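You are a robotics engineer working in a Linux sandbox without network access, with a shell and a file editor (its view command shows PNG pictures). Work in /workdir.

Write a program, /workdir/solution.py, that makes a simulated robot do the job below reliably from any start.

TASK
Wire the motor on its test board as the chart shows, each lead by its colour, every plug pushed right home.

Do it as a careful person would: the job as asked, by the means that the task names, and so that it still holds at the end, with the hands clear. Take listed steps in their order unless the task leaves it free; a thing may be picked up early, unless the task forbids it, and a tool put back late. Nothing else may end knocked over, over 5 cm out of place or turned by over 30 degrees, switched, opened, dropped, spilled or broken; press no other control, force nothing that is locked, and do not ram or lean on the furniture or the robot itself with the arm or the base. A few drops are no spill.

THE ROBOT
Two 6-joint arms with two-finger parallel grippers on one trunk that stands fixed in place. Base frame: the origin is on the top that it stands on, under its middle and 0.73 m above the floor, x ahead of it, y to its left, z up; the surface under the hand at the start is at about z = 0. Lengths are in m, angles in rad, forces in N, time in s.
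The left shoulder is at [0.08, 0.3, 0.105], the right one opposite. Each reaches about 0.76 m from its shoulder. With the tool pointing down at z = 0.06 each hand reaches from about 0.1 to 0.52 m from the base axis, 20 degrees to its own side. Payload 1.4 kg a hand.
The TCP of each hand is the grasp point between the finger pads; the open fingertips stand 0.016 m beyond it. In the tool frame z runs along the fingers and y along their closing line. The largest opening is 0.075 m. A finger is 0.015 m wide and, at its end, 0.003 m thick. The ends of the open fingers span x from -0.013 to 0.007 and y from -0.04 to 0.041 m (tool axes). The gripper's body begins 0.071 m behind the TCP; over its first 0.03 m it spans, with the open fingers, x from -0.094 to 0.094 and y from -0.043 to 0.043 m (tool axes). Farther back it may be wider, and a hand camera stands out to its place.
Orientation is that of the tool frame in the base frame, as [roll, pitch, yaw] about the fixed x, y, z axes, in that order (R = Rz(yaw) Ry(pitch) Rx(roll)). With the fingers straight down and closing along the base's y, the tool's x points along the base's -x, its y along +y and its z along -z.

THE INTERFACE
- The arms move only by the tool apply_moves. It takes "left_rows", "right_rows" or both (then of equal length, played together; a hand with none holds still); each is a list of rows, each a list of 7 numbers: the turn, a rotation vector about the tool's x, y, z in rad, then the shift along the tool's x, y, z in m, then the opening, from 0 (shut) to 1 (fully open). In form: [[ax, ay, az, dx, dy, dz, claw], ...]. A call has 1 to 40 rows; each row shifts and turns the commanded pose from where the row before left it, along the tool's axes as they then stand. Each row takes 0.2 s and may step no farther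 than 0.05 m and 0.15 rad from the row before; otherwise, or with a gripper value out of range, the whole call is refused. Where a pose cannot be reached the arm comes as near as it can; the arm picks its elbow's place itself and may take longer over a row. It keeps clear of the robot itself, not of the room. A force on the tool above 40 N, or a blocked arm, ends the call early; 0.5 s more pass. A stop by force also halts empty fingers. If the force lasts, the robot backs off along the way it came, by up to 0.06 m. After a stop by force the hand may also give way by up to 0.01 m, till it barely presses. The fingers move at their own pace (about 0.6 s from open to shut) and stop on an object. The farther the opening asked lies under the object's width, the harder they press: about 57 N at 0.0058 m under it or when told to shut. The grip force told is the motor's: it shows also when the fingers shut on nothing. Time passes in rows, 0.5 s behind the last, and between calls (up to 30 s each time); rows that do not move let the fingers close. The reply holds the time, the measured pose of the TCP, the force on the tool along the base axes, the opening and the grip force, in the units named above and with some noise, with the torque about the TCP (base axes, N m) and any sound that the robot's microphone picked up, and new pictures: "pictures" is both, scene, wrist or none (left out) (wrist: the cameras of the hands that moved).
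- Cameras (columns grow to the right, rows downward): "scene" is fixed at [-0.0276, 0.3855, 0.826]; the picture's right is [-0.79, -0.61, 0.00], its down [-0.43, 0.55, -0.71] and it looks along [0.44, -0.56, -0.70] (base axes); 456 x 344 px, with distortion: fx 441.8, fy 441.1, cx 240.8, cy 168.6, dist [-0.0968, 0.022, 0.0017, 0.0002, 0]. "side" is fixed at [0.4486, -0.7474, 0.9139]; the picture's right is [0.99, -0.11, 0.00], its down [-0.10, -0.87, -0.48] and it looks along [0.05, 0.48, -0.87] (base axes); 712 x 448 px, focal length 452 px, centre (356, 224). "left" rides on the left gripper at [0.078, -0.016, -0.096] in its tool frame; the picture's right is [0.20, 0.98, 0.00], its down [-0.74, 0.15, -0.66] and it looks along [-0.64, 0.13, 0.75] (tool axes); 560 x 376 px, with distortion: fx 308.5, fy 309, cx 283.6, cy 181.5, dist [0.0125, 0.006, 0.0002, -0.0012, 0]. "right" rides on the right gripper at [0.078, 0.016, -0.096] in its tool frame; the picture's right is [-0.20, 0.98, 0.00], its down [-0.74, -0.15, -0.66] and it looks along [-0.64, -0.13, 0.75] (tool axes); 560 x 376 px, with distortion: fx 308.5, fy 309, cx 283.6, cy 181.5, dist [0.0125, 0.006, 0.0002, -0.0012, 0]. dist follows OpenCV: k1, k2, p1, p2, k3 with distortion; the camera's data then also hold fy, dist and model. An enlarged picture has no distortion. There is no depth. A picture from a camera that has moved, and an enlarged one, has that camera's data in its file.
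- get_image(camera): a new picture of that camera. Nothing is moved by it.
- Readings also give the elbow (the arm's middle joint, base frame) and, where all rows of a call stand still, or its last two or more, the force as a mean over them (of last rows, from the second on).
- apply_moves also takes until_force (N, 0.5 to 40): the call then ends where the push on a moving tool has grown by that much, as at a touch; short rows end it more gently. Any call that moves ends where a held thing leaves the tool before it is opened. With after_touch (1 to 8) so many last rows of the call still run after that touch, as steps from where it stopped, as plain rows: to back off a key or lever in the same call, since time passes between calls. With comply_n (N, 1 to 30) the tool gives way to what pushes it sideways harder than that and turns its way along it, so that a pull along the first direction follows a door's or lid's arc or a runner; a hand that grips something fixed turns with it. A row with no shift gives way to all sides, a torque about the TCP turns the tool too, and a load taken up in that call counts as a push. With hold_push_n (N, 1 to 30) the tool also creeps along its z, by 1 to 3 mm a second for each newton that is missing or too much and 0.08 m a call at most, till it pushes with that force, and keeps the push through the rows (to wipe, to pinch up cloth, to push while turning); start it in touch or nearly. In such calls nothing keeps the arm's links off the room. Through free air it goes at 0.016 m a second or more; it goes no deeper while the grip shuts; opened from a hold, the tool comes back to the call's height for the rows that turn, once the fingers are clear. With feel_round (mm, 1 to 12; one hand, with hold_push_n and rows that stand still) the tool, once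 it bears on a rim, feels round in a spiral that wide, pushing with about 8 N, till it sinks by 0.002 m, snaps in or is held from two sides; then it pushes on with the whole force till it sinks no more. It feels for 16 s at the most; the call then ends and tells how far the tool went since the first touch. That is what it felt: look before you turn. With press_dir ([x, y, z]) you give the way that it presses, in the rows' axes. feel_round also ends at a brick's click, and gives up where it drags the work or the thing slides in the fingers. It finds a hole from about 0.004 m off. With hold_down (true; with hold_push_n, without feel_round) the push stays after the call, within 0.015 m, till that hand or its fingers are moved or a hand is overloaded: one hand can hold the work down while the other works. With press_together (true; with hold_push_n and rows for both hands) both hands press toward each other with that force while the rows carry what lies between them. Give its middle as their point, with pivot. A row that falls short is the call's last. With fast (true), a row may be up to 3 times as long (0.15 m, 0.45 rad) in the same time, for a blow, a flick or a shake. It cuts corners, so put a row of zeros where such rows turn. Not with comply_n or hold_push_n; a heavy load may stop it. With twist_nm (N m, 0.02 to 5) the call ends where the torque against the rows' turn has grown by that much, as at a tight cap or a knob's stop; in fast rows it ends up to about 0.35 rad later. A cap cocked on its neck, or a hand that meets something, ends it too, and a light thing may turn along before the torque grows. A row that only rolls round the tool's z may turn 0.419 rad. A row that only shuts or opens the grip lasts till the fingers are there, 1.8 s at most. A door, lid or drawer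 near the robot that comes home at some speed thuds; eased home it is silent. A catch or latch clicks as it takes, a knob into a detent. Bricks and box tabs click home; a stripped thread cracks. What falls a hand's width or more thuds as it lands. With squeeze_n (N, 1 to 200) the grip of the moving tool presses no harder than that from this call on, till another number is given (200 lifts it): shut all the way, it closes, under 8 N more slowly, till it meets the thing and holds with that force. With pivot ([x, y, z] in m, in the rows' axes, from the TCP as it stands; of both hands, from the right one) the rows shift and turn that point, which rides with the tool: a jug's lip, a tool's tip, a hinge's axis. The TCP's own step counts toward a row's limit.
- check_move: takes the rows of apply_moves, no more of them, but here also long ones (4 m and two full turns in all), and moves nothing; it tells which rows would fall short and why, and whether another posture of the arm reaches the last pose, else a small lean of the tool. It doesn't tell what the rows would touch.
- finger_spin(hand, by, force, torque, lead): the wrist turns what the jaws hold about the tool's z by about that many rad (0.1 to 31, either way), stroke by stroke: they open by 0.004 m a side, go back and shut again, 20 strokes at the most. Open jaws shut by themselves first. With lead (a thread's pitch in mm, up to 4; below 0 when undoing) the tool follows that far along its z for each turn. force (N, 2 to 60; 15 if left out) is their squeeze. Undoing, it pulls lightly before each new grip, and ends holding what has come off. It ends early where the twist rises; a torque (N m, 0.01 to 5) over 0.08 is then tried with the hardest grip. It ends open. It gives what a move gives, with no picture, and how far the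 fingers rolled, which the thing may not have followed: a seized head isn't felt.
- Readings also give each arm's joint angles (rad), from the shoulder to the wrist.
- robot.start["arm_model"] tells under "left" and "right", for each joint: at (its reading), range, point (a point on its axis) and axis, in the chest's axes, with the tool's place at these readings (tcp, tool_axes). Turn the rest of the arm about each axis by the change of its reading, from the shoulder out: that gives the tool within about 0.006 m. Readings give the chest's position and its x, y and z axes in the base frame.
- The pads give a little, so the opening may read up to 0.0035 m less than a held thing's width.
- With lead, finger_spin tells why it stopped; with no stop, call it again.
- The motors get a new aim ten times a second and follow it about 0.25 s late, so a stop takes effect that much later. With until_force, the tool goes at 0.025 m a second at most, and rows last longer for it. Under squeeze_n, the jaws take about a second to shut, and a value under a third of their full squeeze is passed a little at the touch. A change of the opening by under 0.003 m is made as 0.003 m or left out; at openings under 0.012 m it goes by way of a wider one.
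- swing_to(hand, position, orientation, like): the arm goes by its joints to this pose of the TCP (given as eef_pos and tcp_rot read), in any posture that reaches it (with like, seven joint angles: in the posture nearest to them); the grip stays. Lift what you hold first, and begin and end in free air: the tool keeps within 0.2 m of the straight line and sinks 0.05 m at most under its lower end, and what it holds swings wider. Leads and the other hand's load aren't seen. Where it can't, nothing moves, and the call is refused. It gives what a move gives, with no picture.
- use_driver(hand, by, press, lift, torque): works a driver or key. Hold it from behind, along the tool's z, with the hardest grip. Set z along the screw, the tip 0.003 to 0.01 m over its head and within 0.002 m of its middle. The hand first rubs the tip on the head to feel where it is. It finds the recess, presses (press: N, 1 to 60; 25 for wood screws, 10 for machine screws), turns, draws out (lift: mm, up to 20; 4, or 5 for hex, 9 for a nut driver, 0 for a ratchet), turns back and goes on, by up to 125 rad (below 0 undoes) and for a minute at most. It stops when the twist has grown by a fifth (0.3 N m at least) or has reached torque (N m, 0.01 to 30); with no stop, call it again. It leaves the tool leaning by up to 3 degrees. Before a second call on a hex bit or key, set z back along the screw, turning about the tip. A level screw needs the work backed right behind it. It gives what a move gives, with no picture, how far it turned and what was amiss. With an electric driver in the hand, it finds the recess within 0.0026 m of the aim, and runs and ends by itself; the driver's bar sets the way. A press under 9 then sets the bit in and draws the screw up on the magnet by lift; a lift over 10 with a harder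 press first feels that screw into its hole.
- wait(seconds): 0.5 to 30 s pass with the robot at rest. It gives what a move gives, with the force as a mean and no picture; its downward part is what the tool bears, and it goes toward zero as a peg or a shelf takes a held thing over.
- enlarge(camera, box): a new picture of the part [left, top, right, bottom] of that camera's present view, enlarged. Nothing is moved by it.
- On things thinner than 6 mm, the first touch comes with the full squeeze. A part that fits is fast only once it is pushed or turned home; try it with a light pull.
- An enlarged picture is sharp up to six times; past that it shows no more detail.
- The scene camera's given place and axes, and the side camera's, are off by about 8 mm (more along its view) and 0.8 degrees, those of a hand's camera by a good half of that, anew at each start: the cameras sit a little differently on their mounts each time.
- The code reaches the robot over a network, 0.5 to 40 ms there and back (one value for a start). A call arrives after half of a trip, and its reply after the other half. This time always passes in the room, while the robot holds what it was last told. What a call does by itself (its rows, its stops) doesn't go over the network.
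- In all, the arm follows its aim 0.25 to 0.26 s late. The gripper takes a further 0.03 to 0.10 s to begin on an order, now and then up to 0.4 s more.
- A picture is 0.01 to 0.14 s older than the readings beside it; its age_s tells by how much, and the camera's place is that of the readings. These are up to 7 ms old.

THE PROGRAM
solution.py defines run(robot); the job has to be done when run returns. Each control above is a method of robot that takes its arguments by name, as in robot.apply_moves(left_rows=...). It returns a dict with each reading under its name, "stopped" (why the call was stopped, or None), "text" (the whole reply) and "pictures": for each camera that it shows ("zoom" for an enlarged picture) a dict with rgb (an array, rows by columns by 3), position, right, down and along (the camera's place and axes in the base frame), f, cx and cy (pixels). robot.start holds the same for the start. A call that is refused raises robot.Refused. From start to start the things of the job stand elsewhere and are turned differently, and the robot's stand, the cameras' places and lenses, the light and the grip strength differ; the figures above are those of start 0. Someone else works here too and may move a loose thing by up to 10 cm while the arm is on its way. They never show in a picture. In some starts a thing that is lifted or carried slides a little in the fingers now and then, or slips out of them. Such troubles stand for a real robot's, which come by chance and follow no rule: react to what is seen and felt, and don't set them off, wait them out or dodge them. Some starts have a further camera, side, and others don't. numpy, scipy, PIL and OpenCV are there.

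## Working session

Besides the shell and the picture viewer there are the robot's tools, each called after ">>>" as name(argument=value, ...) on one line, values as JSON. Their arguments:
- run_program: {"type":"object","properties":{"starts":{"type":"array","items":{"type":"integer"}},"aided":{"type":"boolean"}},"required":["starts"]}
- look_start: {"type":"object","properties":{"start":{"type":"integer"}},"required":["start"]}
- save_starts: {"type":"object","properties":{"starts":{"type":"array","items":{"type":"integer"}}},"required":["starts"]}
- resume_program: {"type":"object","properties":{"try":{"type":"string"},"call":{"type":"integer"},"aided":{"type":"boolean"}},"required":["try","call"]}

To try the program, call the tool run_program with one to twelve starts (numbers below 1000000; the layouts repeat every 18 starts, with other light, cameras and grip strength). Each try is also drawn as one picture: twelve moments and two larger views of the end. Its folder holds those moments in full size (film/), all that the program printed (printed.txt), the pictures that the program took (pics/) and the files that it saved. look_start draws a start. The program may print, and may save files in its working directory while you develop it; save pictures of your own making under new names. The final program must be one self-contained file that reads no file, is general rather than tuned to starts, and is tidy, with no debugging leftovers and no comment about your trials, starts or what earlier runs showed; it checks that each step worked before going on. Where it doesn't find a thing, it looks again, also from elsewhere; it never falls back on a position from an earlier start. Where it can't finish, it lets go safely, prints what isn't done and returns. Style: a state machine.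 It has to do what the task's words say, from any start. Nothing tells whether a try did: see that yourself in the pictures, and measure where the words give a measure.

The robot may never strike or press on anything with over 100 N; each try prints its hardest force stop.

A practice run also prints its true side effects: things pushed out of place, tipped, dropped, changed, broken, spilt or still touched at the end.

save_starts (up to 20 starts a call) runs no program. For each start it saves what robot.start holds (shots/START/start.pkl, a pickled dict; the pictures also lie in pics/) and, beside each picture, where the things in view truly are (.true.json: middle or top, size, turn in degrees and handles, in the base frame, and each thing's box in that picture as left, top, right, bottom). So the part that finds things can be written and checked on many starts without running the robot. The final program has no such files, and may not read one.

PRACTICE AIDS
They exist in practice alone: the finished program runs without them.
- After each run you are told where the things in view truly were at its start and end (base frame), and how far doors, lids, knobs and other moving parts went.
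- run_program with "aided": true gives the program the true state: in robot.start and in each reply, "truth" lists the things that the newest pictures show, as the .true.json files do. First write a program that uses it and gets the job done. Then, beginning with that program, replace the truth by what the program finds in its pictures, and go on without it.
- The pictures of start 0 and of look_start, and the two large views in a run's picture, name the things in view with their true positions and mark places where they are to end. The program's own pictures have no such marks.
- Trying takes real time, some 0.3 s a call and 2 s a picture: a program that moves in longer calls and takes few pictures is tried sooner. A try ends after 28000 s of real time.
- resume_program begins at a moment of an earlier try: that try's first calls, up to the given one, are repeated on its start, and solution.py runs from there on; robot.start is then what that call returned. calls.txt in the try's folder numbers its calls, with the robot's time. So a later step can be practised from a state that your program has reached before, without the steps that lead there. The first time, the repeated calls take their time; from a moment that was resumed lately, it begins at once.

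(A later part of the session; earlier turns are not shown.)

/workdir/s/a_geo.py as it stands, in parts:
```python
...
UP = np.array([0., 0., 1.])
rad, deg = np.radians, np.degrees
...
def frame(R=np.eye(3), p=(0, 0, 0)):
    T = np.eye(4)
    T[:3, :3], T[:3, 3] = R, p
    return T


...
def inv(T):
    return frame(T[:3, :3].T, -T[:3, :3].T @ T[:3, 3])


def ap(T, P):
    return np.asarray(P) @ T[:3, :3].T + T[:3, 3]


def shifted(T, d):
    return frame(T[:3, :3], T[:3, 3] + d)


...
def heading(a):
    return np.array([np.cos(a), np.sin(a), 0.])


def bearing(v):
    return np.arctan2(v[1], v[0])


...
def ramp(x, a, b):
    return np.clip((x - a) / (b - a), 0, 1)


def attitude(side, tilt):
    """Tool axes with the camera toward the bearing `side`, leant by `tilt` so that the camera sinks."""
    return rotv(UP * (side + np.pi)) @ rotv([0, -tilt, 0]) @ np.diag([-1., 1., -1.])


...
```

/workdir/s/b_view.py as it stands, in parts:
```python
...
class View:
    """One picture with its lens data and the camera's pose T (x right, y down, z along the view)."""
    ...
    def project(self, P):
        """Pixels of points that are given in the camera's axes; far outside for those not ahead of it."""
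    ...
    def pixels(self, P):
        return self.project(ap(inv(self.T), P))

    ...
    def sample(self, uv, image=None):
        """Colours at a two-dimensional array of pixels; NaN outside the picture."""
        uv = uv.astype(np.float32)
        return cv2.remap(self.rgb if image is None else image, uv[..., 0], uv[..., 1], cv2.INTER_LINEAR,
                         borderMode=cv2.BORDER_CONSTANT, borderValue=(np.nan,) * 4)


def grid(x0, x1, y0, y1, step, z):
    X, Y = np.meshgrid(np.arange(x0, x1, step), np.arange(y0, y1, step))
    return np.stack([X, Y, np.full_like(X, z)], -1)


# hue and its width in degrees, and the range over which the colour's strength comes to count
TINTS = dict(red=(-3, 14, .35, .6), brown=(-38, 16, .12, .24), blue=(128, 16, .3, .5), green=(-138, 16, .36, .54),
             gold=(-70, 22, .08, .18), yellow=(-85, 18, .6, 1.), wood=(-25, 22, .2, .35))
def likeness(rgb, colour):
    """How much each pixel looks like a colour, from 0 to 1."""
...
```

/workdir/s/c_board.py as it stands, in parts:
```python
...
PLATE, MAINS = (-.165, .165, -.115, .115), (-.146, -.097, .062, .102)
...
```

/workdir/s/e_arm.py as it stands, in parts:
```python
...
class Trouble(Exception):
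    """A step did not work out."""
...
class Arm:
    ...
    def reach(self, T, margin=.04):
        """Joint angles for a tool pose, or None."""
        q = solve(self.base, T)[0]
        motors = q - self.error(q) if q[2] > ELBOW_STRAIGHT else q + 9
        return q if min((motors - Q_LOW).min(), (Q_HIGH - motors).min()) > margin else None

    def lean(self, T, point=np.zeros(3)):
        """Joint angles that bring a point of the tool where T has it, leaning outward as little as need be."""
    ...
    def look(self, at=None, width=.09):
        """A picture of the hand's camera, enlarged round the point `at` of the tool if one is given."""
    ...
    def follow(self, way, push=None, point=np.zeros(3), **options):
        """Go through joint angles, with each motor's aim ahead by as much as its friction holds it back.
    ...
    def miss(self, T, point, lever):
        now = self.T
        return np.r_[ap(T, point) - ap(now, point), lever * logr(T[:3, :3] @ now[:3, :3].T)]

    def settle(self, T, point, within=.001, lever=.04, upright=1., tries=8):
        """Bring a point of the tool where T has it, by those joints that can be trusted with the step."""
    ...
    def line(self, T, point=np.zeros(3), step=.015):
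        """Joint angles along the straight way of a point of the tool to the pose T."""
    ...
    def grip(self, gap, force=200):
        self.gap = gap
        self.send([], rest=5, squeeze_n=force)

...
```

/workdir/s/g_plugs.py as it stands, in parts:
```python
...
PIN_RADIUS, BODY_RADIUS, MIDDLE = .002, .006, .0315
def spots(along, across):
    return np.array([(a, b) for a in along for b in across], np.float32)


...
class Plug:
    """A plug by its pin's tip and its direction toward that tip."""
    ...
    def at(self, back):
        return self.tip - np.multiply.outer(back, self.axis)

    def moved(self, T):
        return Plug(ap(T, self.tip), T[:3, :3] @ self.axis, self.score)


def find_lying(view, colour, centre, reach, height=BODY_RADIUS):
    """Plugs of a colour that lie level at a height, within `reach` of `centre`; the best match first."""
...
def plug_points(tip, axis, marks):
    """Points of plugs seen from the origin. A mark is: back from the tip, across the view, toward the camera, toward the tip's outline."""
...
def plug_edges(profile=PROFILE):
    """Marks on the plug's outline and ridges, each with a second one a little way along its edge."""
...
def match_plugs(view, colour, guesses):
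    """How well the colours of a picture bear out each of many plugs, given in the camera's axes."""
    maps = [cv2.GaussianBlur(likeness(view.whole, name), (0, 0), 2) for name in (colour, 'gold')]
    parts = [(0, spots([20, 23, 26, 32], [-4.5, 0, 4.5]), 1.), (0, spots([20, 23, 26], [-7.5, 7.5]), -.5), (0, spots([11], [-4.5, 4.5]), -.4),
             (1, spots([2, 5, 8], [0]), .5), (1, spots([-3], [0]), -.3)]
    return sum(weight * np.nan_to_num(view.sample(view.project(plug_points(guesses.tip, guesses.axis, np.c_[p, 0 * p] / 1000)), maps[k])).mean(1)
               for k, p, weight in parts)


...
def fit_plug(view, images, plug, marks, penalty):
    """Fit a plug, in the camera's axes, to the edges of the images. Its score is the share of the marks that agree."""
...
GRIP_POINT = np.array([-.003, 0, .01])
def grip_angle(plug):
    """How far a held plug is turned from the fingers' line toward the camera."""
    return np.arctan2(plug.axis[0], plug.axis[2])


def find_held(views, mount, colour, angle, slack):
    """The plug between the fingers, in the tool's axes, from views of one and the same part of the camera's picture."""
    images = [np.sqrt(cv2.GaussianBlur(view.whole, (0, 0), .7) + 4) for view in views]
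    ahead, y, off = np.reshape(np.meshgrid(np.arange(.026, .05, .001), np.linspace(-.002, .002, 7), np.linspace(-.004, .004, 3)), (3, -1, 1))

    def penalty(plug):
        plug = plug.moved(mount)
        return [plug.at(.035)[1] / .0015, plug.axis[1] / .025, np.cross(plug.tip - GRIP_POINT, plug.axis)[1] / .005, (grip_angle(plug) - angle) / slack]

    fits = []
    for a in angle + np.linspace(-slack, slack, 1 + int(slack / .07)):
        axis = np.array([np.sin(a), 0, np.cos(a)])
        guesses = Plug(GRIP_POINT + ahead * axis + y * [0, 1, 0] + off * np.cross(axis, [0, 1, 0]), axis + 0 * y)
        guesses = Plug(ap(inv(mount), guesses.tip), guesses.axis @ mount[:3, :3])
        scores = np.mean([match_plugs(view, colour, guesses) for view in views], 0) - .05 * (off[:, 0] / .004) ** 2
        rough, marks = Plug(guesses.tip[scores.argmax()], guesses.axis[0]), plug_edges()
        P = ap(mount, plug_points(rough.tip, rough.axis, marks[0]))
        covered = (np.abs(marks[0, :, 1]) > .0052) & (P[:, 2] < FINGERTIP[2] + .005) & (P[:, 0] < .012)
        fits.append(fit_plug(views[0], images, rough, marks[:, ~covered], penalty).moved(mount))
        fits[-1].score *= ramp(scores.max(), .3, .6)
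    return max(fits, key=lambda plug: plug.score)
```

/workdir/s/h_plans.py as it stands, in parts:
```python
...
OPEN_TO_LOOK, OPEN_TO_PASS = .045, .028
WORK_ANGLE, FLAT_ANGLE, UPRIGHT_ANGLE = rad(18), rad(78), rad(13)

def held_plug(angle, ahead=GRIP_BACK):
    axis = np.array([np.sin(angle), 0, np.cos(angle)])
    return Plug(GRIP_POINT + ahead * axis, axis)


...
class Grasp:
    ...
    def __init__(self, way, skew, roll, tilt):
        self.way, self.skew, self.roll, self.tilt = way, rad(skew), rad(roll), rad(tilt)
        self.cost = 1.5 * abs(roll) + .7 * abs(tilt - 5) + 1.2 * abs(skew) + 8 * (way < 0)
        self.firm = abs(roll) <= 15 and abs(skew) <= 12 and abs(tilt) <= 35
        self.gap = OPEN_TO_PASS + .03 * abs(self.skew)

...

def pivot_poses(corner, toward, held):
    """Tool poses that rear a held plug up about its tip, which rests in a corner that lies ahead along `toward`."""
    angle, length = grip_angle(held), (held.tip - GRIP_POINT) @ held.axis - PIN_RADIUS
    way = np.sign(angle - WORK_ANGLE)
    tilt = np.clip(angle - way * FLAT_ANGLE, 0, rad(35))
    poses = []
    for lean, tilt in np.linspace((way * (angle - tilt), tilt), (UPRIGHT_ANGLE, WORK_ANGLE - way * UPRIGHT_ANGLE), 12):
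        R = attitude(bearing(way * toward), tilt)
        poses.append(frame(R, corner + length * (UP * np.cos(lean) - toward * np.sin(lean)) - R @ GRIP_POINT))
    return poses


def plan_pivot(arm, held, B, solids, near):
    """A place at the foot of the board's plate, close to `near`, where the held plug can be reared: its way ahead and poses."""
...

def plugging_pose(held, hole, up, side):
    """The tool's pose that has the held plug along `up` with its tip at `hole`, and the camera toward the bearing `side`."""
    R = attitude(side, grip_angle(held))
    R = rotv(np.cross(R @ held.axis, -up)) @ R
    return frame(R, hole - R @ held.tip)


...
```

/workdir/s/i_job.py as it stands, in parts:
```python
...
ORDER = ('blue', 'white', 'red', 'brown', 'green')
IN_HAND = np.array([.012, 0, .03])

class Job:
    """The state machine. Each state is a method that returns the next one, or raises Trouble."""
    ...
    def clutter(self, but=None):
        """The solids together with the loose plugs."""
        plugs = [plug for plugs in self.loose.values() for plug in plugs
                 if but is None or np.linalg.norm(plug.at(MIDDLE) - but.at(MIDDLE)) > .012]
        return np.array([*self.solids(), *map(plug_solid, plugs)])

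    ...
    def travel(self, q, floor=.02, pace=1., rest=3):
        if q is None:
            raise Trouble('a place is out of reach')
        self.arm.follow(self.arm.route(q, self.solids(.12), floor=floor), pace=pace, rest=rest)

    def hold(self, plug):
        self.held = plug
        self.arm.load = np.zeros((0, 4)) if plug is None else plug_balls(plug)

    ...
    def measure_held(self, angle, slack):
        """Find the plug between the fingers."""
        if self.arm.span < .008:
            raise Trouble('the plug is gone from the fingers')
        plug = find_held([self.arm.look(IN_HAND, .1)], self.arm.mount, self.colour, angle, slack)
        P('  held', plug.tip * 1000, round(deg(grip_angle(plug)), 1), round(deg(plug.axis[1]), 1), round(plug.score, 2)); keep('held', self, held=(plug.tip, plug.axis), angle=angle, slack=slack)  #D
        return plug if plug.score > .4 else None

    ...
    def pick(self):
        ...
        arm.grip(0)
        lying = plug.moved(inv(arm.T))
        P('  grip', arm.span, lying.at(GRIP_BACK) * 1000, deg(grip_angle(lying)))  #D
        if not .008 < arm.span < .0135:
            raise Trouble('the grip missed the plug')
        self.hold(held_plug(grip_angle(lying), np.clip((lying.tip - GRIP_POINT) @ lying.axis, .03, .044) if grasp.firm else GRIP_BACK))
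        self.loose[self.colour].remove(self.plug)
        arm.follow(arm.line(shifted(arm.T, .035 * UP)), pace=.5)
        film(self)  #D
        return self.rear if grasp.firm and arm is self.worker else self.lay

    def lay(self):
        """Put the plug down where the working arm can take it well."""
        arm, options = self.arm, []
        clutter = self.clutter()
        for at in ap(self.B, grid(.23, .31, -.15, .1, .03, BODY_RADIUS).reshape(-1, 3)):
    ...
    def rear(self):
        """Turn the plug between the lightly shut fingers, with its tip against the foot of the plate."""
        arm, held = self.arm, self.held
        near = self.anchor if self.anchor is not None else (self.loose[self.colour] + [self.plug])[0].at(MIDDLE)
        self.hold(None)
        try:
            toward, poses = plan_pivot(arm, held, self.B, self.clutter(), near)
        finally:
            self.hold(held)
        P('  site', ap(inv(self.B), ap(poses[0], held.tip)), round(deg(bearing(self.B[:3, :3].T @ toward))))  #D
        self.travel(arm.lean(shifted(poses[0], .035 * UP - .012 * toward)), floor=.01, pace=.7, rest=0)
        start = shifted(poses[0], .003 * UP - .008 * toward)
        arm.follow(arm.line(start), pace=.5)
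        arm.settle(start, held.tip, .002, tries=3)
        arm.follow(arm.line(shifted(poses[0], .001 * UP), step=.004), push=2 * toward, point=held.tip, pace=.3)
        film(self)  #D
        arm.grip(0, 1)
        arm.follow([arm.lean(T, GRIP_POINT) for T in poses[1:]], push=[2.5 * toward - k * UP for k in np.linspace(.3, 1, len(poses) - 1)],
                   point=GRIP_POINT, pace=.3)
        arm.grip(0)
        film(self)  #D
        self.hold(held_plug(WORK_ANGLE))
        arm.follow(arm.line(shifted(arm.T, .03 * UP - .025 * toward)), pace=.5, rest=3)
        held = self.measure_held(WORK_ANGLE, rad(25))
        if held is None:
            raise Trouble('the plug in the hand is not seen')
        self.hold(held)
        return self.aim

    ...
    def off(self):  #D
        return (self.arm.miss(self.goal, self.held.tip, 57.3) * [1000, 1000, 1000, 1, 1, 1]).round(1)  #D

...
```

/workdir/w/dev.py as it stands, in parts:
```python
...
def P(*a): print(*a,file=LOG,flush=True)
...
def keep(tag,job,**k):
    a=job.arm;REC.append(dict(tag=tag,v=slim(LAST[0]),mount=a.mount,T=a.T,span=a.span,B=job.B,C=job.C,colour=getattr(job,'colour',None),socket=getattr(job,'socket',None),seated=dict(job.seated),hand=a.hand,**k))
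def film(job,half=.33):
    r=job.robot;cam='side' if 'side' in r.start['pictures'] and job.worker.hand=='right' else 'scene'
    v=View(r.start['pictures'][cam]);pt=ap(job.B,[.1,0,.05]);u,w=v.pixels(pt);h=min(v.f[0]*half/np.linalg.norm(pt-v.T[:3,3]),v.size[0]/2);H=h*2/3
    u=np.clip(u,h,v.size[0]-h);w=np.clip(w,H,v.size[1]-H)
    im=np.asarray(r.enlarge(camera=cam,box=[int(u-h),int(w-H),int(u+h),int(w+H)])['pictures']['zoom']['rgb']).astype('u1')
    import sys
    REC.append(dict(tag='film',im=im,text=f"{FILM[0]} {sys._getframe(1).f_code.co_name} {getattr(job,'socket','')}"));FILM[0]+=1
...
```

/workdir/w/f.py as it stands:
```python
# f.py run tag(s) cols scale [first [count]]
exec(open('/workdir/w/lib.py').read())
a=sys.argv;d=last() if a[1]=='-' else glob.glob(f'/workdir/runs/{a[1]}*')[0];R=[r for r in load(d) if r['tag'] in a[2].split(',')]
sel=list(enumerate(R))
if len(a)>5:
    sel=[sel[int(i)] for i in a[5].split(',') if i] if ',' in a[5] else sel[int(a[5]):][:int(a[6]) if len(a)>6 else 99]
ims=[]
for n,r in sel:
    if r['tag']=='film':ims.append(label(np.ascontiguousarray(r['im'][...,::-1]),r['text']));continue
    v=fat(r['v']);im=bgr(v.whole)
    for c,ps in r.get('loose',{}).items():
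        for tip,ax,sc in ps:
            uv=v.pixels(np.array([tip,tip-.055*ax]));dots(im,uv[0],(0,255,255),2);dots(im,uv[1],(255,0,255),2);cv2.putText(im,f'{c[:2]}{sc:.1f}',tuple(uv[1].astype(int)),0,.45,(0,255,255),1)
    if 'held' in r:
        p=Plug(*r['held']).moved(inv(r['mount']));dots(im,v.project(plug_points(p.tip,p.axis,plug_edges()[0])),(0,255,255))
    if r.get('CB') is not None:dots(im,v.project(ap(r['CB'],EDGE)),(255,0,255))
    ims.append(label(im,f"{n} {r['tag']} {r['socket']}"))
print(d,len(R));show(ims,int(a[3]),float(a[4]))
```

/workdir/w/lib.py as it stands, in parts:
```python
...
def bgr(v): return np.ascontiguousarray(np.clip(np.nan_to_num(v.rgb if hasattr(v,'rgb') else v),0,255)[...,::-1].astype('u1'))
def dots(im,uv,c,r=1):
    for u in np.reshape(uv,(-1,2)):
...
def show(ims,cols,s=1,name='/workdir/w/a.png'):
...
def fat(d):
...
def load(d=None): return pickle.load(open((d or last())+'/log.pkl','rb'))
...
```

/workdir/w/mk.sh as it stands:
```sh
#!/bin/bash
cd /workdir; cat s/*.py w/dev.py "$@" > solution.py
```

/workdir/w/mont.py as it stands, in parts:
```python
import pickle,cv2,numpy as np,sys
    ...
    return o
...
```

View /workdir/w/a.png

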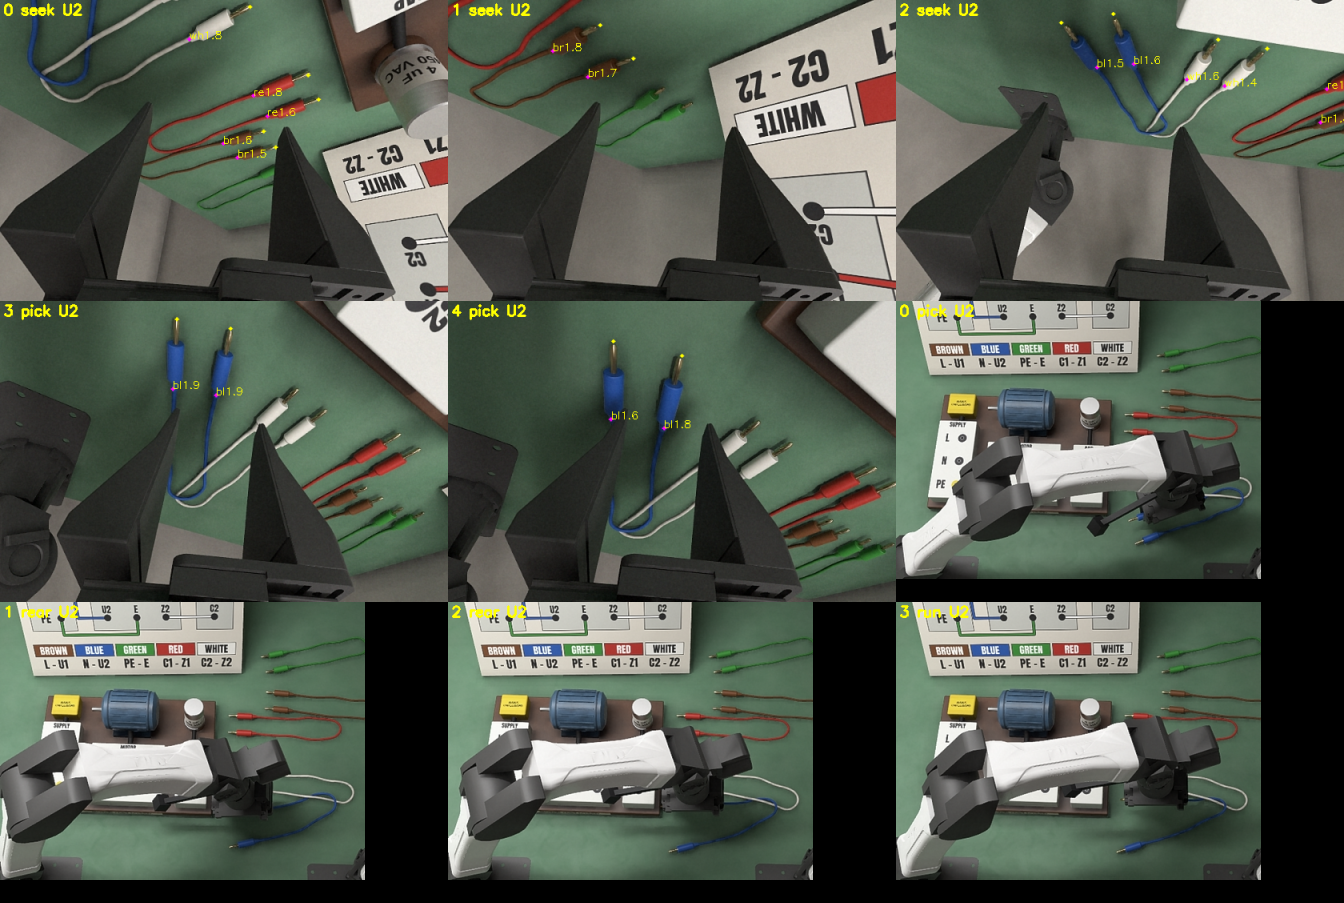

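```bash
cd /workdir; python3 w/f.py - held 1 1.3; python3 - <<'E'
exec(open('w/lib.py').read())
R=[r for r in load() if r['tag']=='seek'];v=fat(R[1]['v'])
for p in ([.486,-.156,.008],[.52,-.147,.008],[.46,-.12,0]):
    u=v.pixels(np.array(p));print(u)
for x,y in((243,127),(288,136),(330,150),(200,110)):
    c=v.whole[y,x];l=np.log(c+4);a,b=l[0]-l[1]-.02,l[2]-l[1]+.06;print(c,np.hypot(a,b),deg(np.arctan2(b,a)))
print([(p.tip,p.score) for p in find_lying(v,'green',[.5,-.15],.1)])
E
```

```text
/workdir/runs/024_start13 1
[258.5404 127.3998]
[291.8558 143.3565]
[273.9239  86.1047]
[41. 86. 39.] 0.9844236 -136.42154
[39. 92. 37.] 1.1414462 -136.14908
[69. 92. 73.] 0.33487988 -151.35349
[52. 69. 53.] 0.34118697 -146.68213
[(array([ 0.4725, -0.127 ,  0.006 ]), np.float32(1.1678342)), (array([ 0.5065, -0.122 ,  0.006 ]), np.float32(1.0454531)), (array([ 0.4957, -0.2684,  0.006 ]), np.float32(0.9206292)), (array([ 0.5448, -0.2676,  0.006 ]), np.float32(0.8969624))]
```

View /workdir/w/a.png

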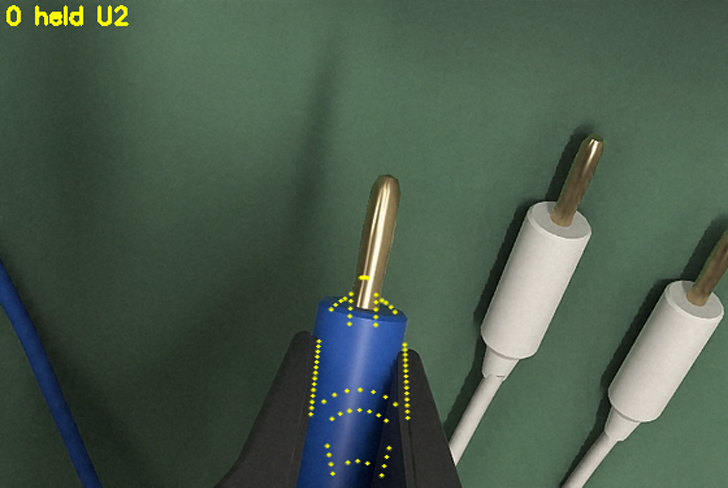

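```bash
cd /workdir; python3 - <<'E'
exec(open('w/lib.py').read())
R=[r for r in load() if r['tag']=='seek'];v=fat(R[1]['v'])
G=grid(.35,.6,-.32,-.07,.001,.006);top=v.sample(v.pixels(G))
g=lambda m:cv2.cvtColor((m*255).astype('u1'),cv2.COLOR_GRAY2BGR)
c=np.log(np.nan_to_num(top)+4);st=np.hypot(c[...,0]-c[...,1]-.02,c[...,2]-c[...,1]+.06)
show([bgr(top),g(likeness(top,'green')),g(likeness(top,'gold')),g(np.clip(st,0,1))],4,1.3)
for s in range(18):
    d=pickle.load(open(f'shots/{s}/start.pkl','rb'));o=[]
    for cam in('left','right'):
        v=View(d['pictures'][cam]);m=np.median(v.whole[20:120].reshape(-1,3),0);c=np.log(m+4);a,b=c[0]-c[1]-.02,c[2]-c[1]+.06;o+=[m,round(float(np.hypot(a,b)),2),round(deg(np.arctan2(b,a)))]
    print(s,*o)
E
```

```text
0 [118. 112.  99.] 0.07 -63 [69. 79. 65.] 0.19 -140
1 [80. 97. 76.] 0.27 -140 [ 83. 103.  83.] 0.27 -147
2 [ 80. 104.  81.] 0.33 -147 [58. 68. 51.] 0.27 -129
3 [91. 93. 80.] 0.09 -116 [70. 89. 71.] 0.29 -148
4 [ 87. 110.  70.] 0.45 -123 [78. 97. 85.] 0.24 -164
5 [102. 103.  94.] 0.04 -137 [74. 91. 72.] 0.27 -143
6 [ 85. 107.  86.] 0.28 -148 [ 94. 107.  91.] 0.17 -147
7 [106. 109. 101.] 0.05 -164 [108. 137. 103.] 0.33 -139
8 [ 91. 113.  80.] 0.35 -130 [ 91. 112.  92.] 0.25 -150
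9 [ 88. 102.  76.] 0.27 -126 [84. 97. 78.] 0.22 -137
10 [ 93. 113.  83.] 0.31 -131 [108. 127.  98.] 0.26 -133
11 [ 78. 101.  83.] 0.3 -154 [60. 70. 59.] 0.19 -149
12 [ 81. 103.  77.] 0.33 -139 [73. 89. 74.] 0.24 -151
13 [108. 137. 101.] 0.34 -137 [105. 110.  93.] 0.12 -123
14 [ 82. 103.  73.] 0.36 -132 [82. 94. 72.] 0.25 -128
15 [ 83. 102.  63.] 0.45 -119 [ 94. 113.  84.] 0.3 -131
16 [ 84. 109.  76.] 0.39 -133 [82. 97. 79.] 0.23 -143
17 [ 89. 116.  97.] 0.3 -158 [82. 92. 81.] 0.14 -155
```

View /workdir/w/a.png

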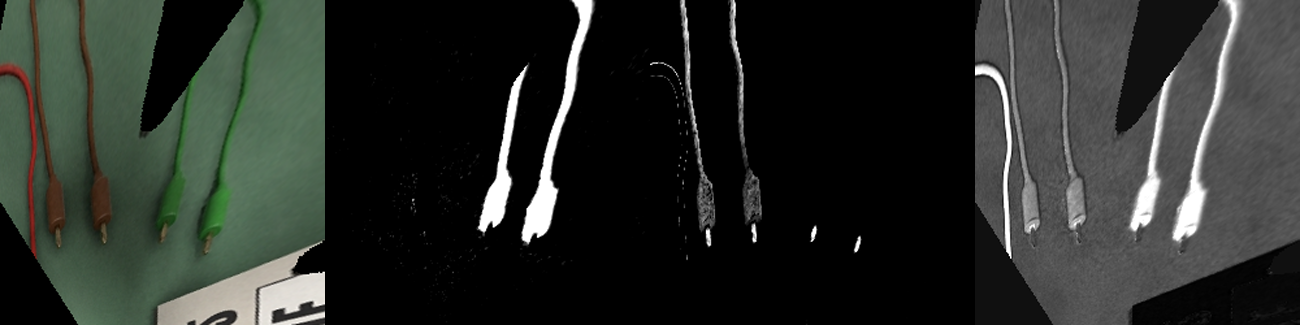

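```bash
cd /workdir; sed -i 's/green=(-138, 16, .36, .54)/green=(-138, 16, .52, .76)/' s/b_view.py
python3 - <<'E'
import re
s=open('s/i_job.py').read()
s=s.replace("""        film(self)  #D
        arm.grip(0, 1)
        arm.follow([arm.lean(T, GRIP_POINT) for T in poses[1:]], push=[2.5 * toward - k * UP for k in np.linspace(.3, 1, len(poses) - 1)],
                   point=GRIP_POINT, pace=.3)
        arm.grip(0)
        film(self)  #D
""","""        off = lambda T: (np.r_[self.B[:3, :3].T @ arm.miss(T, GRIP_POINT, 1)[:3] * 1000, arm.miss(T, GRIP_POINT, 57.3)[3:]].round(1), arm.span, arm.squeeze)  #D
        P('  wall', *off(poses[0])); arm.look(IN_HAND, .13); keep('arc', self)  #D
        arm.grip(0, 1)
        P('  light', *off(poses[0]))  #D
        arm.follow([arm.lean(T, GRIP_POINT) for T in poses[1:]], push=[2.5 * toward - k * UP for k in np.linspace(.3, 1, len(poses) - 1)],
                   point=GRIP_POINT, pace=.3)
        P('  arc', *off(poses[-1])); arm.look(IN_HAND, .13); keep('arc', self)  #D
        arm.grip(0)
""")
s=s.replace("""        plug = find_held([self.arm.look(IN_HAND, .1)], self.arm.mount, self.colour, angle, slack)
""","""        views = [self.arm.look(IN_HAND, .1)]
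        plug = find_held(views, self.arm.mount, self.colour, angle, slack)
        if plug.score < .55:
            plug = max(plug, find_held(views, self.arm.mount, self.colour, rad(45), rad(60)), key=lambda plug: plug.score)
""")
s=s.replace("""        self.hold(held)
        return self.aim
""","""        self.hold(held)
        return self.aim if grip_angle(held) < rad(36) else self.rear
""")
open('s/i_job.py','w').write(s)
E
w/mk.sh;python3 - <<'E'
exec(open('w/lib.py').read())
r=[r for r in load() if r['tag']=='held'][0];v=fat(r['v']);t=time.time()
p=find_held([v],r['mount'],'blue',rad(45),rad(60));print(p.tip,deg(grip_angle(p)),p.score,time.time()-t)
E
```

```text
[-0.002   0.0023  0.0459] -7.612659581182252 0.44520992662442954 1.3311212062835693
```

>>> run_program(starts=[13])

```text
start 13: the program ran to its end; ended at 79 s after 47 calls; force stops 0; side effects: tb blue lead b is still touched; picture: runs/025_start13/film.png
truly, at the start (base frame, m): brown lead middle [0.406, -0.268, 0.002]; brown plug middle [0.396, -0.154, 0.006], turned 2.0 degrees; brown plug middle [0.432, -0.157, 0.006], turned -2.0 degrees; blue lead middle [0.194, -0.201, 0.003]; blue plug middle [0.134, -0.103, 0.006], turned 23.0 degrees; blue plug middle [0.167, -0.09, 0.006], turned 21.0 degrees; green lead middle [0.532, -0.261, 0.002]; green plug middle [0.486, -0.156, 0.006], turned 21.0 degrees; green plug middle [0.52, -0.147, 0.006], turned 17.0 degrees; red lead middle [0.359, -0.196, 0.002]; red plug middle [0.343, -0.082, 0.006], turned 62.0 degrees; red plug middle [0.379, -0.083, 0.006], turned 173.0 degrees; white lead middle [0.239, -0.214, 0.003]; white plug middle [0.227, -0.1, 0.006], turned 1.0 degrees; white plug middle [0.262, -0.102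, 0.006], turned -3.0 degrees; motor test board middle [0.292, 0.136, 0.048], turned -90.0 degrees
truly, at the end (base frame, m): brown lead middle [0.406, -0.268, 0.002]; brown plug middle [0.396, -0.154, 0.006], turned 2.0 degrees; brown plug middle [0.432, -0.157, 0.006], turned -2.0 degrees; blue lead middle [0.18, -0.173, 0.024]; blue plug middle [0.12, -0.071, 0.006], turned 18.0 degrees; blue plug middle [0.193, -0.072, 0.06], turned 63.0 degrees; green lead middle [0.532, -0.261, 0.002]; green plug middle [0.486, -0.156, 0.006], turned 21.0 degrees; green plug middle [0.52, -0.147, 0.006], turned 17.0 degrees; red lead middle [0.359, -0.196, 0.002]; red plug middle [0.343, -0.082, 0.006], turned 62.0 degrees; red plug middle [0.379, -0.083, 0.006], turned 173.0 degrees; white lead middle [0.23, -0.206, 0.005]; white plug middle [0.232, -0.088, 0.007], turned 34.0 degrees; white plug middle [0.263, -0.101, 0.006], turned -2.0 degrees; motor test board middle [0.292, 0.136, 0.048], turned -90.0 degrees
```

```bash
cd /workdir; tail -9 runs/025*/log.txt; python3 w/f.py - arc,held 3 .8
```

```text
rear blue U2 call 36
  site [ 0.165 -0.102  0.002] 180
  wall [ 0.9 -1.3 -2.1  0.   0.6  0. ] 0.0105 58.1
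  light [ 1.  -1.5 -2.1  0.   0.6 -0.3] 0.0114 6.0
  arc [-15.8  -3.1  -0.4   3.3   0.6   0.4] 0.0114 4.9
  held [-1.547  2.328 43.905] -6.9 1.5 0.42
aim blue U2 call 46
TROUBLE the plug is held askew
cpu 11.250182049
/workdir/runs/025_start13 3
```

View /workdir/w/a.png

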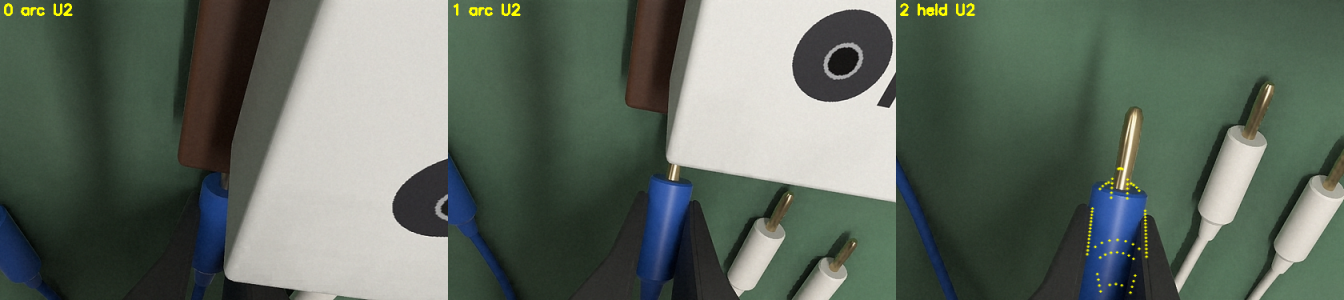

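```bash
cd /workdir; cat > w/x5.py <<'E'
def sidefilm(job,pt,text,half=.05,cam='side'):
    r=job.robot;v=View(r.start['pictures'][cam]);u,w=v.pixels(pt);h=v.f[0]*half/np.linalg.norm(pt-v.T[:3,3]);h=max(h,v.size[0]/12);H=h*2/3
    im=np.asarray(r.enlarge(camera=cam,box=[int(u-h),int(w-H),int(u+h),int(w+H)])['pictures']['zoom']['rgb']).astype('u1')
    REC.append(dict(tag='film',im=im,text=text))
def rear(self):
    arm, held = self.arm, self.held
    near = (self.loose[self.colour] + [self.plug])[0].at(MIDDLE)
    self.hold(None);toward, poses = plan_pivot(arm, held, self.B, self.clutter(), near);self.hold(held)
    self.travel(arm.lean(shifted(poses[0], .035 * UP - .012 * toward)), floor=.01, pace=.7, rest=0)
    start = shifted(poses[0], .003 * UP - .008 * toward)
    arm.follow(arm.line(start), pace=.5)
    arm.settle(start, held.tip, .002, tries=3)
    arm.follow(arm.line(shifted(poses[0], .001 * UP), step=.004), push=2 * toward, point=held.tip, pace=.3)
    corner=ap(poses[0],held.at(PIN_RADIUS))
    def st(T):
        g=ap(arm.T,GRIP_POINT)-corner;w=ap(T,GRIP_POINT)-corner
        P('  at',(np.array([-g@toward,g[2],np.hypot(g@toward,g[2])])*1000).round(1),'want',(np.array([-w@toward,w[2]])*1000).round(1),arm.span,arm.squeeze,arm.reply[arm.hand+'_contact_force'])
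    st(poses[0]);arm.grip(0,1);st(poses[0])
    for k,T in enumerate(poses[1:]):
        arm.follow([arm.lean(T,GRIP_POINT)],push=2.5*toward-(.3+.07*k)*UP,point=GRIP_POINT,pace=.3);st(T)
        if k%2==0:sidefilm(self,corner+.02*UP,str(k))
    for F in(4,6,8):
        arm.follow([arm.lean(T,GRIP_POINT)],push=F*toward-UP,point=GRIP_POINT,pace=.3);st(T);sidefilm(self,corner+.02*UP,str(F))
    return None
Job.rear=rear
E
w/mk.sh w/x5.py
```

```text
(no output)
```

>>> run_program(starts=[13])

```text
start 13: the program ran to its end; ended at 95 s after 63 calls; force stops 0; side effects: tb blue lead b is still touched; tb board is still touched; picture: runs/026_start13/film.png
truly, at the start (base frame, m): brown lead middle [0.406, -0.268, 0.002]; brown plug middle [0.396, -0.154, 0.006], turned 2.0 degrees; brown plug middle [0.432, -0.157, 0.006], turned -2.0 degrees; blue lead middle [0.194, -0.201, 0.003]; blue plug middle [0.134, -0.103, 0.006], turned 23.0 degrees; blue plug middle [0.167, -0.09, 0.006], turned 21.0 degrees; green lead middle [0.532, -0.261, 0.002]; green plug middle [0.486, -0.156, 0.006], turned 21.0 degrees; green plug middle [0.52, -0.147, 0.006], turned 17.0 degrees; red lead middle [0.359, -0.196, 0.002]; red plug middle [0.343, -0.082, 0.006], turned 62.0 degrees; red plug middle [0.379, -0.083, 0.006], turned 173.0 degrees; white lead middle [0.239, -0.214, 0.003]; white plug middle [0.227, -0.1, 0.006], turned 1.0 degrees; white plug middle [0.262, -0.102, 0.006], turned -3.0 degrees; motor test board middle [0.292, 0.136, 0.048], turned -90.0 degrees
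truly, at the end (base frame, m): brown lead middle [0.406, -0.268, 0.002]; brown plug middle [0.396, -0.154, 0.006], turned 2.0 degrees; brown plug middle [0.432, -0.157, 0.006], turned -2.0 degrees; blue lead middle [0.161, -0.126, 0.028]; blue plug middle [0.098, -0.028, 0.006], turned 17.0 degrees; blue plug middle [0.189, -0.037, 0.026], turned 77.0 degrees; green lead middle [0.532, -0.261, 0.002]; green plug middle [0.486, -0.156, 0.006], turned 21.0 degrees; green plug middle [0.52, -0.147, 0.006], turned 17.0 degrees; red lead middle [0.359, -0.196, 0.002]; red plug middle [0.343, -0.082, 0.006], turned 62.0 degrees; red plug middle [0.379, -0.083, 0.006], turned 173.0 degrees; white lead middle [0.213, -0.175, 0.01]; white plug middle [0.244, -0.06, 0.008], turned 6.0 degrees; white plug middle [0.275, -0.086, 0.006], turned -18.0 degrees; motor test board middle [0.292, 0.136, 0.048], turned -90.0 degrees
```

```bash
cd /workdir; tail -19 runs/026*/log.txt; python3 w/f.py - film 3 .7 1
```

```text
  grip 0.0105 [-5.07   1.415 11.378] 94.84071278247421
rear blue U2 call 36
  at [32.   9.2 33.3] want [32.1  6.8] 0.0105 57.5 [0.3, -3.2, 1.6]
  at [32.   9.3 33.3] want [32.1  6.8] 0.0114 5.5 [1.0, -2.1, 0.2]
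  at [31.8  8.8 33. ] want [31.2 10.1] 0.0114 5.7 [-1.2, -0.7, -0.6]
  at [31.2 14.7 34.5] want [30.  13.3] 0.0114 5.9 [0.8, -0.6, -1.4]
  at [31.  15.7 34.7] want [28.5 16.3] 0.0114 5.5 [-0.4, -0.2, 0.2]
  at [29.8 21.  36.4] want [26.7 19.1] 0.0114 5.8 [-0.9, -1.5, -0.5]
  at [29.7 20.6 36.2] want [24.6 21.8] 0.0114 5.2 [-0.6, -0.8, -0.6]
  at [28.2 24.1 37.1] want [22.2 24.2] 0.0114 5.3 [-0.2, -1.5, -0.2]
  at [28.1 24.5 37.2] want [19.6 26.3] 0.0114 5.4 [-1.8, -1.6, -0.8]
  at [25.8 31.2 40.5] want [16.8 28.2] 0.0114 5.0 [-0.4, -2.3, -1.2]
  at [24.8 28.9 38.1] want [13.8 29.8] 0.0114 4.7 [-0.8, -2.0, 0.0]
  at [24.3 29.6 38.3] want [10.6 31. ] 0.0114 5.3 [-0.9, -1.9, 1.0]
  at [16.6 32.  36.1] want [ 7.4 32. ] 0.0114 4.2 [0.5, -3.0, -0.6]
  at [-2.2 33.9 34. ] want [ 7.4 32. ] 0.0114 4.2 [0.8, -3.2, 1.3]
  at [-2.1 33.4 33.5] want [ 7.4 32. ] 0.0114 3.9 [-0.3, -0.2, 2.4]
  at [-2.7 33.4 33.5] want [ 7.4 32. ] 0.0114 3.1 [0.5, -1.4, 3.3]
cpu 10.292791833
/workdir/runs/026_start13 10
```

View /workdir/w/a.png

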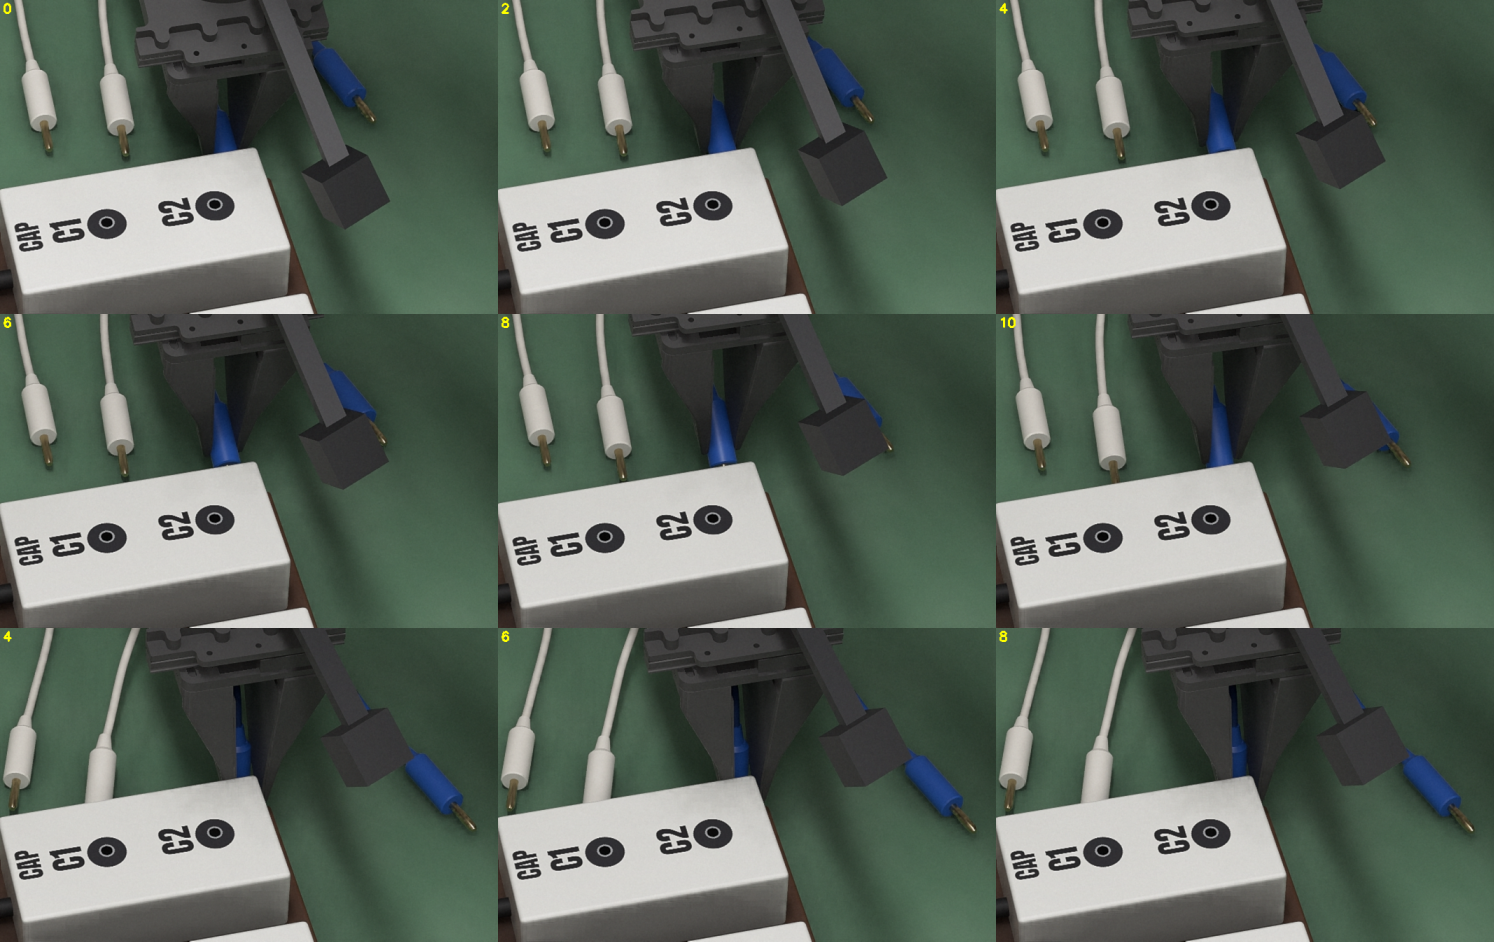

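```bash
cd /workdir; cat > w/t11.py <<'E'
exec(open('w/lib.py').read())
r=[r for r in load('runs/025_start13') if r['tag']=='held'][0];v=fat(r['v']);ims=[]
for a in (40,50,60,70):
    p=find_held([v],r['mount'],'blue',rad(a),rad(4));print(p.tip,deg(grip_angle(p)),p.score,p.at(.035),np.cross(p.tip - GRIP_POINT, p.axis)[1])
    im=bgr(v.whole);p=p.moved(inv(r['mount']));dots(im,v.project(plug_points(p.tip,p.axis,plug_edges()[0])),(0,255,255));ims.append(im[100:,150:420])
show(ims,4,1.3)
E
python3 w/t11.py
```

```text
[0.0208 0.001  0.0302] 40.78468700085083 0.2962057444239075 [-0.0021 -0.0001  0.0037] -0.004816755261422362
[0.0237 0.0008 0.0273] 48.0459168018336 0.3352346957577315 [-0.0023 -0.0003  0.004 ] -0.004961307080384149
[0.0261 0.0012 0.0229] 58.111318737697594 0.23518196074386896 [-0.0037  0.0009  0.0044] -0.004412275067935911
[0.0281 0.0008 0.0188] 63.59152909959839 0.21409758470441487 [-0.0032  0.0007  0.0032] -0.005991748374324597
```

View /workdir/w/a.png

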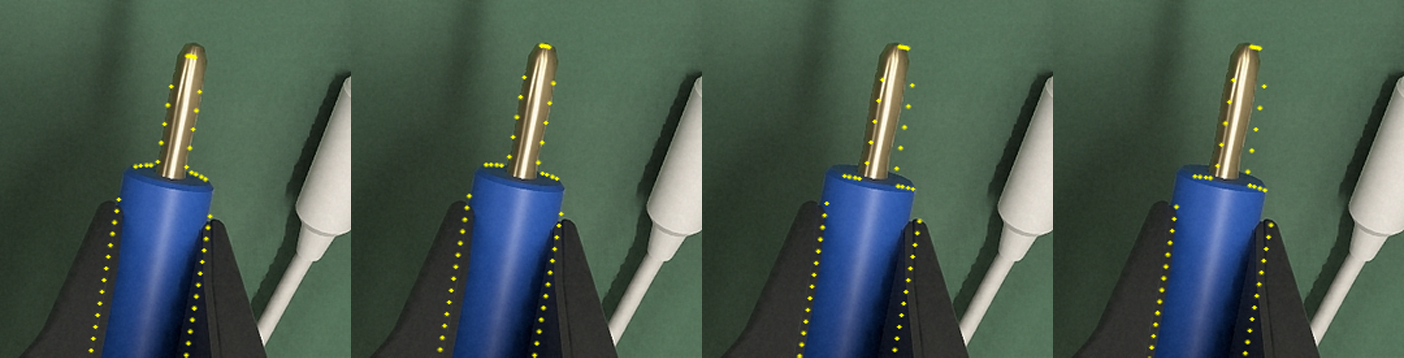

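```bash
cd /workdir; python3 - <<'E'
s=open('s/h_plans.py').read()
a=s.index('def pivot_poses');b=s.index('def plugging_pose')
s=s[:a]+'''class Rearing:
    """Turning a held plug about its tip, which rests in a `corner` that lies ahead along `toward`.

    The plug's lean from the vertical goes from `lean` to UPRIGHT_ANGLE, the tool's tilt from `tilt` to `last_tilt`."""

    def __init__(self, corner, toward, held, steepest):
        angle = grip_angle(held)
        self.corner, self.toward, self.way = corner, toward, np.sign(angle - WORK_ANGLE)
        self.length = (held.tip - GRIP_POINT) @ held.axis - PIN_RADIUS
        self.last_tilt = WORK_ANGLE - self.way * UPRIGHT_ANGLE
        self.lean = min(abs(angle - self.last_tilt), steepest)
        self.tilt = angle - self.way * self.lean

    def pose(self, lean, tilt):
        R = attitude(bearing(self.way * self.toward), tilt)
        return frame(R, self.corner + self.length * (UP * np.cos(lean) - self.toward * np.sin(lean)) - R @ GRIP_POINT)

    def poses(self):
        return [self.pose(lean, self.tilt) for lean in (self.lean, min(self.lean, rad(35)))] + [self.pose(UPRIGHT_ANGLE, self.last_tilt)]


def plan_rearing(arm, held, B, solids, near):
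    """The best place at the foot of the board's plate, close to `near`, for rearing the held plug."""
    x0, x1, y0, y1 = np.array(PLATE) + PIN_RADIUS * np.array([-1, 1, -1, 1])
    sites = [(x, y, turn) for x, turn in ((x0, 0), (x1, np.pi)) for y in np.arange(y0 + .022, y1 - .04, .015)]
    sites += [(x, y0, np.pi / 2) for x in np.arange(x0 + .022, x1 - .02, .015)]
    options = []
    for x, y, turn in sites:
        for skew in rad([0, -15, 15]):
            for steepest in rad([68, 76, 84]):
                rearing = Rearing(ap(B, [x, y, PIN_RADIUS]), B[:3, :3] @ heading(turn + skew), held, steepest)
                options.append((np.linalg.norm(rearing.corner - .05 * rearing.toward - near) + .25 * abs(skew) + .3 * steepest, rearing))
    best = (np.inf, None)
    for cost, rearing in sorted(options, key=lambda option: option[0]):
        if cost > best[0]:
            break
        way = [arm.reach(T, .06) for T in rearing.poses()]
        if all(q is not None for q in way):
            room = min(arm.room(q, solids, floor=-.01) for q in way)
            if room > .002:
                best = min(best, (cost + 10 * max(.008 - room, 0), rearing), key=lambda option: option[0])
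    if best[1] is None:
        raise Trouble('no place to rear the plug')
    return best[1]


'''+s[b:]
s=s.replace("WORK_ANGLE, FLAT_ANGLE, UPRIGHT_ANGLE = rad(18), rad(78), rad(13)","WORK_ANGLE, UPRIGHT_ANGLE = rad(22), rad(10)")
s=s.replace(".7 * abs(tilt - 5)",".7 * abs(tilt - (0 if way > 0 else 20))")
open('s/h_plans.py','w').write(s)
s=open('s/i_job.py').read()
a=s.index("        self.hold(None)\n        try:");b=s.index("        self.hold(held_plug(WORK_ANGLE))")
s=s[:a]+'''        self.hold(None)
        try:
            rearing = plan_rearing(arm, held, self.B, self.clutter(), near)
        finally:
            self.hold(held)
        lean, tilt, toward = rearing.lean, rearing.tilt, rearing.toward
        P('  site', ap(inv(self.B), rearing.corner), round(deg(bearing(self.B[:3, :3].T @ toward))), deg([lean, tilt]))  #D
        T = rearing.pose(lean, tilt)
        self.travel(arm.lean(shifted(T, .035 * UP - .012 * toward)), floor=.01, pace=.7, rest=0)
        arm.follow(arm.line(shifted(T, .002 * UP - .008 * toward)), pace=.5)
        arm.settle(shifted(T, .002 * UP - .008 * toward), held.tip, .002, tries=3)
        arm.follow(arm.line(T, step=.004), push=2.5 * toward, point=held.tip, pace=.3)
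        rearing.corner = rearing.corner - toward * (arm.miss(T, GRIP_POINT, 0)[:3] @ toward)
        P('  wall', (arm.miss(T, GRIP_POINT, 0)[:3] @ np.c_[toward, UP] * 1000).round(1))  #D
        arm.grip(0, 1)
        push = 3.5
        trace = []  #D
        for _ in range(20):
            if lean < rad(40):
                tilt += np.clip(rearing.last_tilt - tilt, -rad(7), rad(7))
            aim = arm.lean(rearing.pose(max(lean - rad(12), UPRIGHT_ANGLE), tilt), GRIP_POINT)
            arm.follow([aim], push=push * toward - UP, point=GRIP_POINT, pace=.3)
            before, lean = lean, np.arcsin(np.clip((rearing.corner - ap(arm.T, GRIP_POINT)) @ toward / rearing.length, -1, 1))
            trace.append(f'{push:.1f}:{deg(lean):.0f}/{ap(arm.T, GRIP_POINT)[2] * 1000:.0f}')  #D
            if lean < 2 * UPRIGHT_ANGLE and abs(tilt - rearing.last_tilt) < rad(1):
                break
            push = np.clip(push + np.interp(before - lean, rad([2, 6, 14]), [.7, 0, -1.]), 1.5, 7)
        P('  arc', *trace)  #D
        arm.grip(0)
'''+s[b:]
s=s.replace("IN_HAND = np.array([.012, 0, .03])","IN_HAND = np.array([.012, 0, .022])")
s=s.replace("""        if plug.score < .55:
            plug = max(plug, find_held(views, self.arm.mount, self.colour, rad(45), rad(60)), key=lambda plug: plug.score)
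""","")
s=s.replace("rad(25))","rad(22))").replace("rad(36)","rad(38)")
open('s/i_job.py','w').write(s)
s=open('s/g_plugs.py').read()
s=s.replace("(1, spots([-3], [0]), -.3)]","(1, spots([-3, -6], [0]), -1.)]")
s=s.replace("""        fits.append(fit_plug(views[0], images, rough, marks[:, ~covered], penalty).moved(mount))
        fits[-1].score *= ramp(scores.max(), .3, .6)
""","""        plug = fit_plug(views[0], images, rough, marks[:, ~covered], penalty)
        plug.score *= ramp(match_plugs(views[0], colour, Plug([plug.tip], [plug.axis]))[0], .4, .8)
        fits.append(plug.moved(mount))
""")
open('s/g_plugs.py','w').write(s)
E
w/mk.sh
```

```text
(no output)
```

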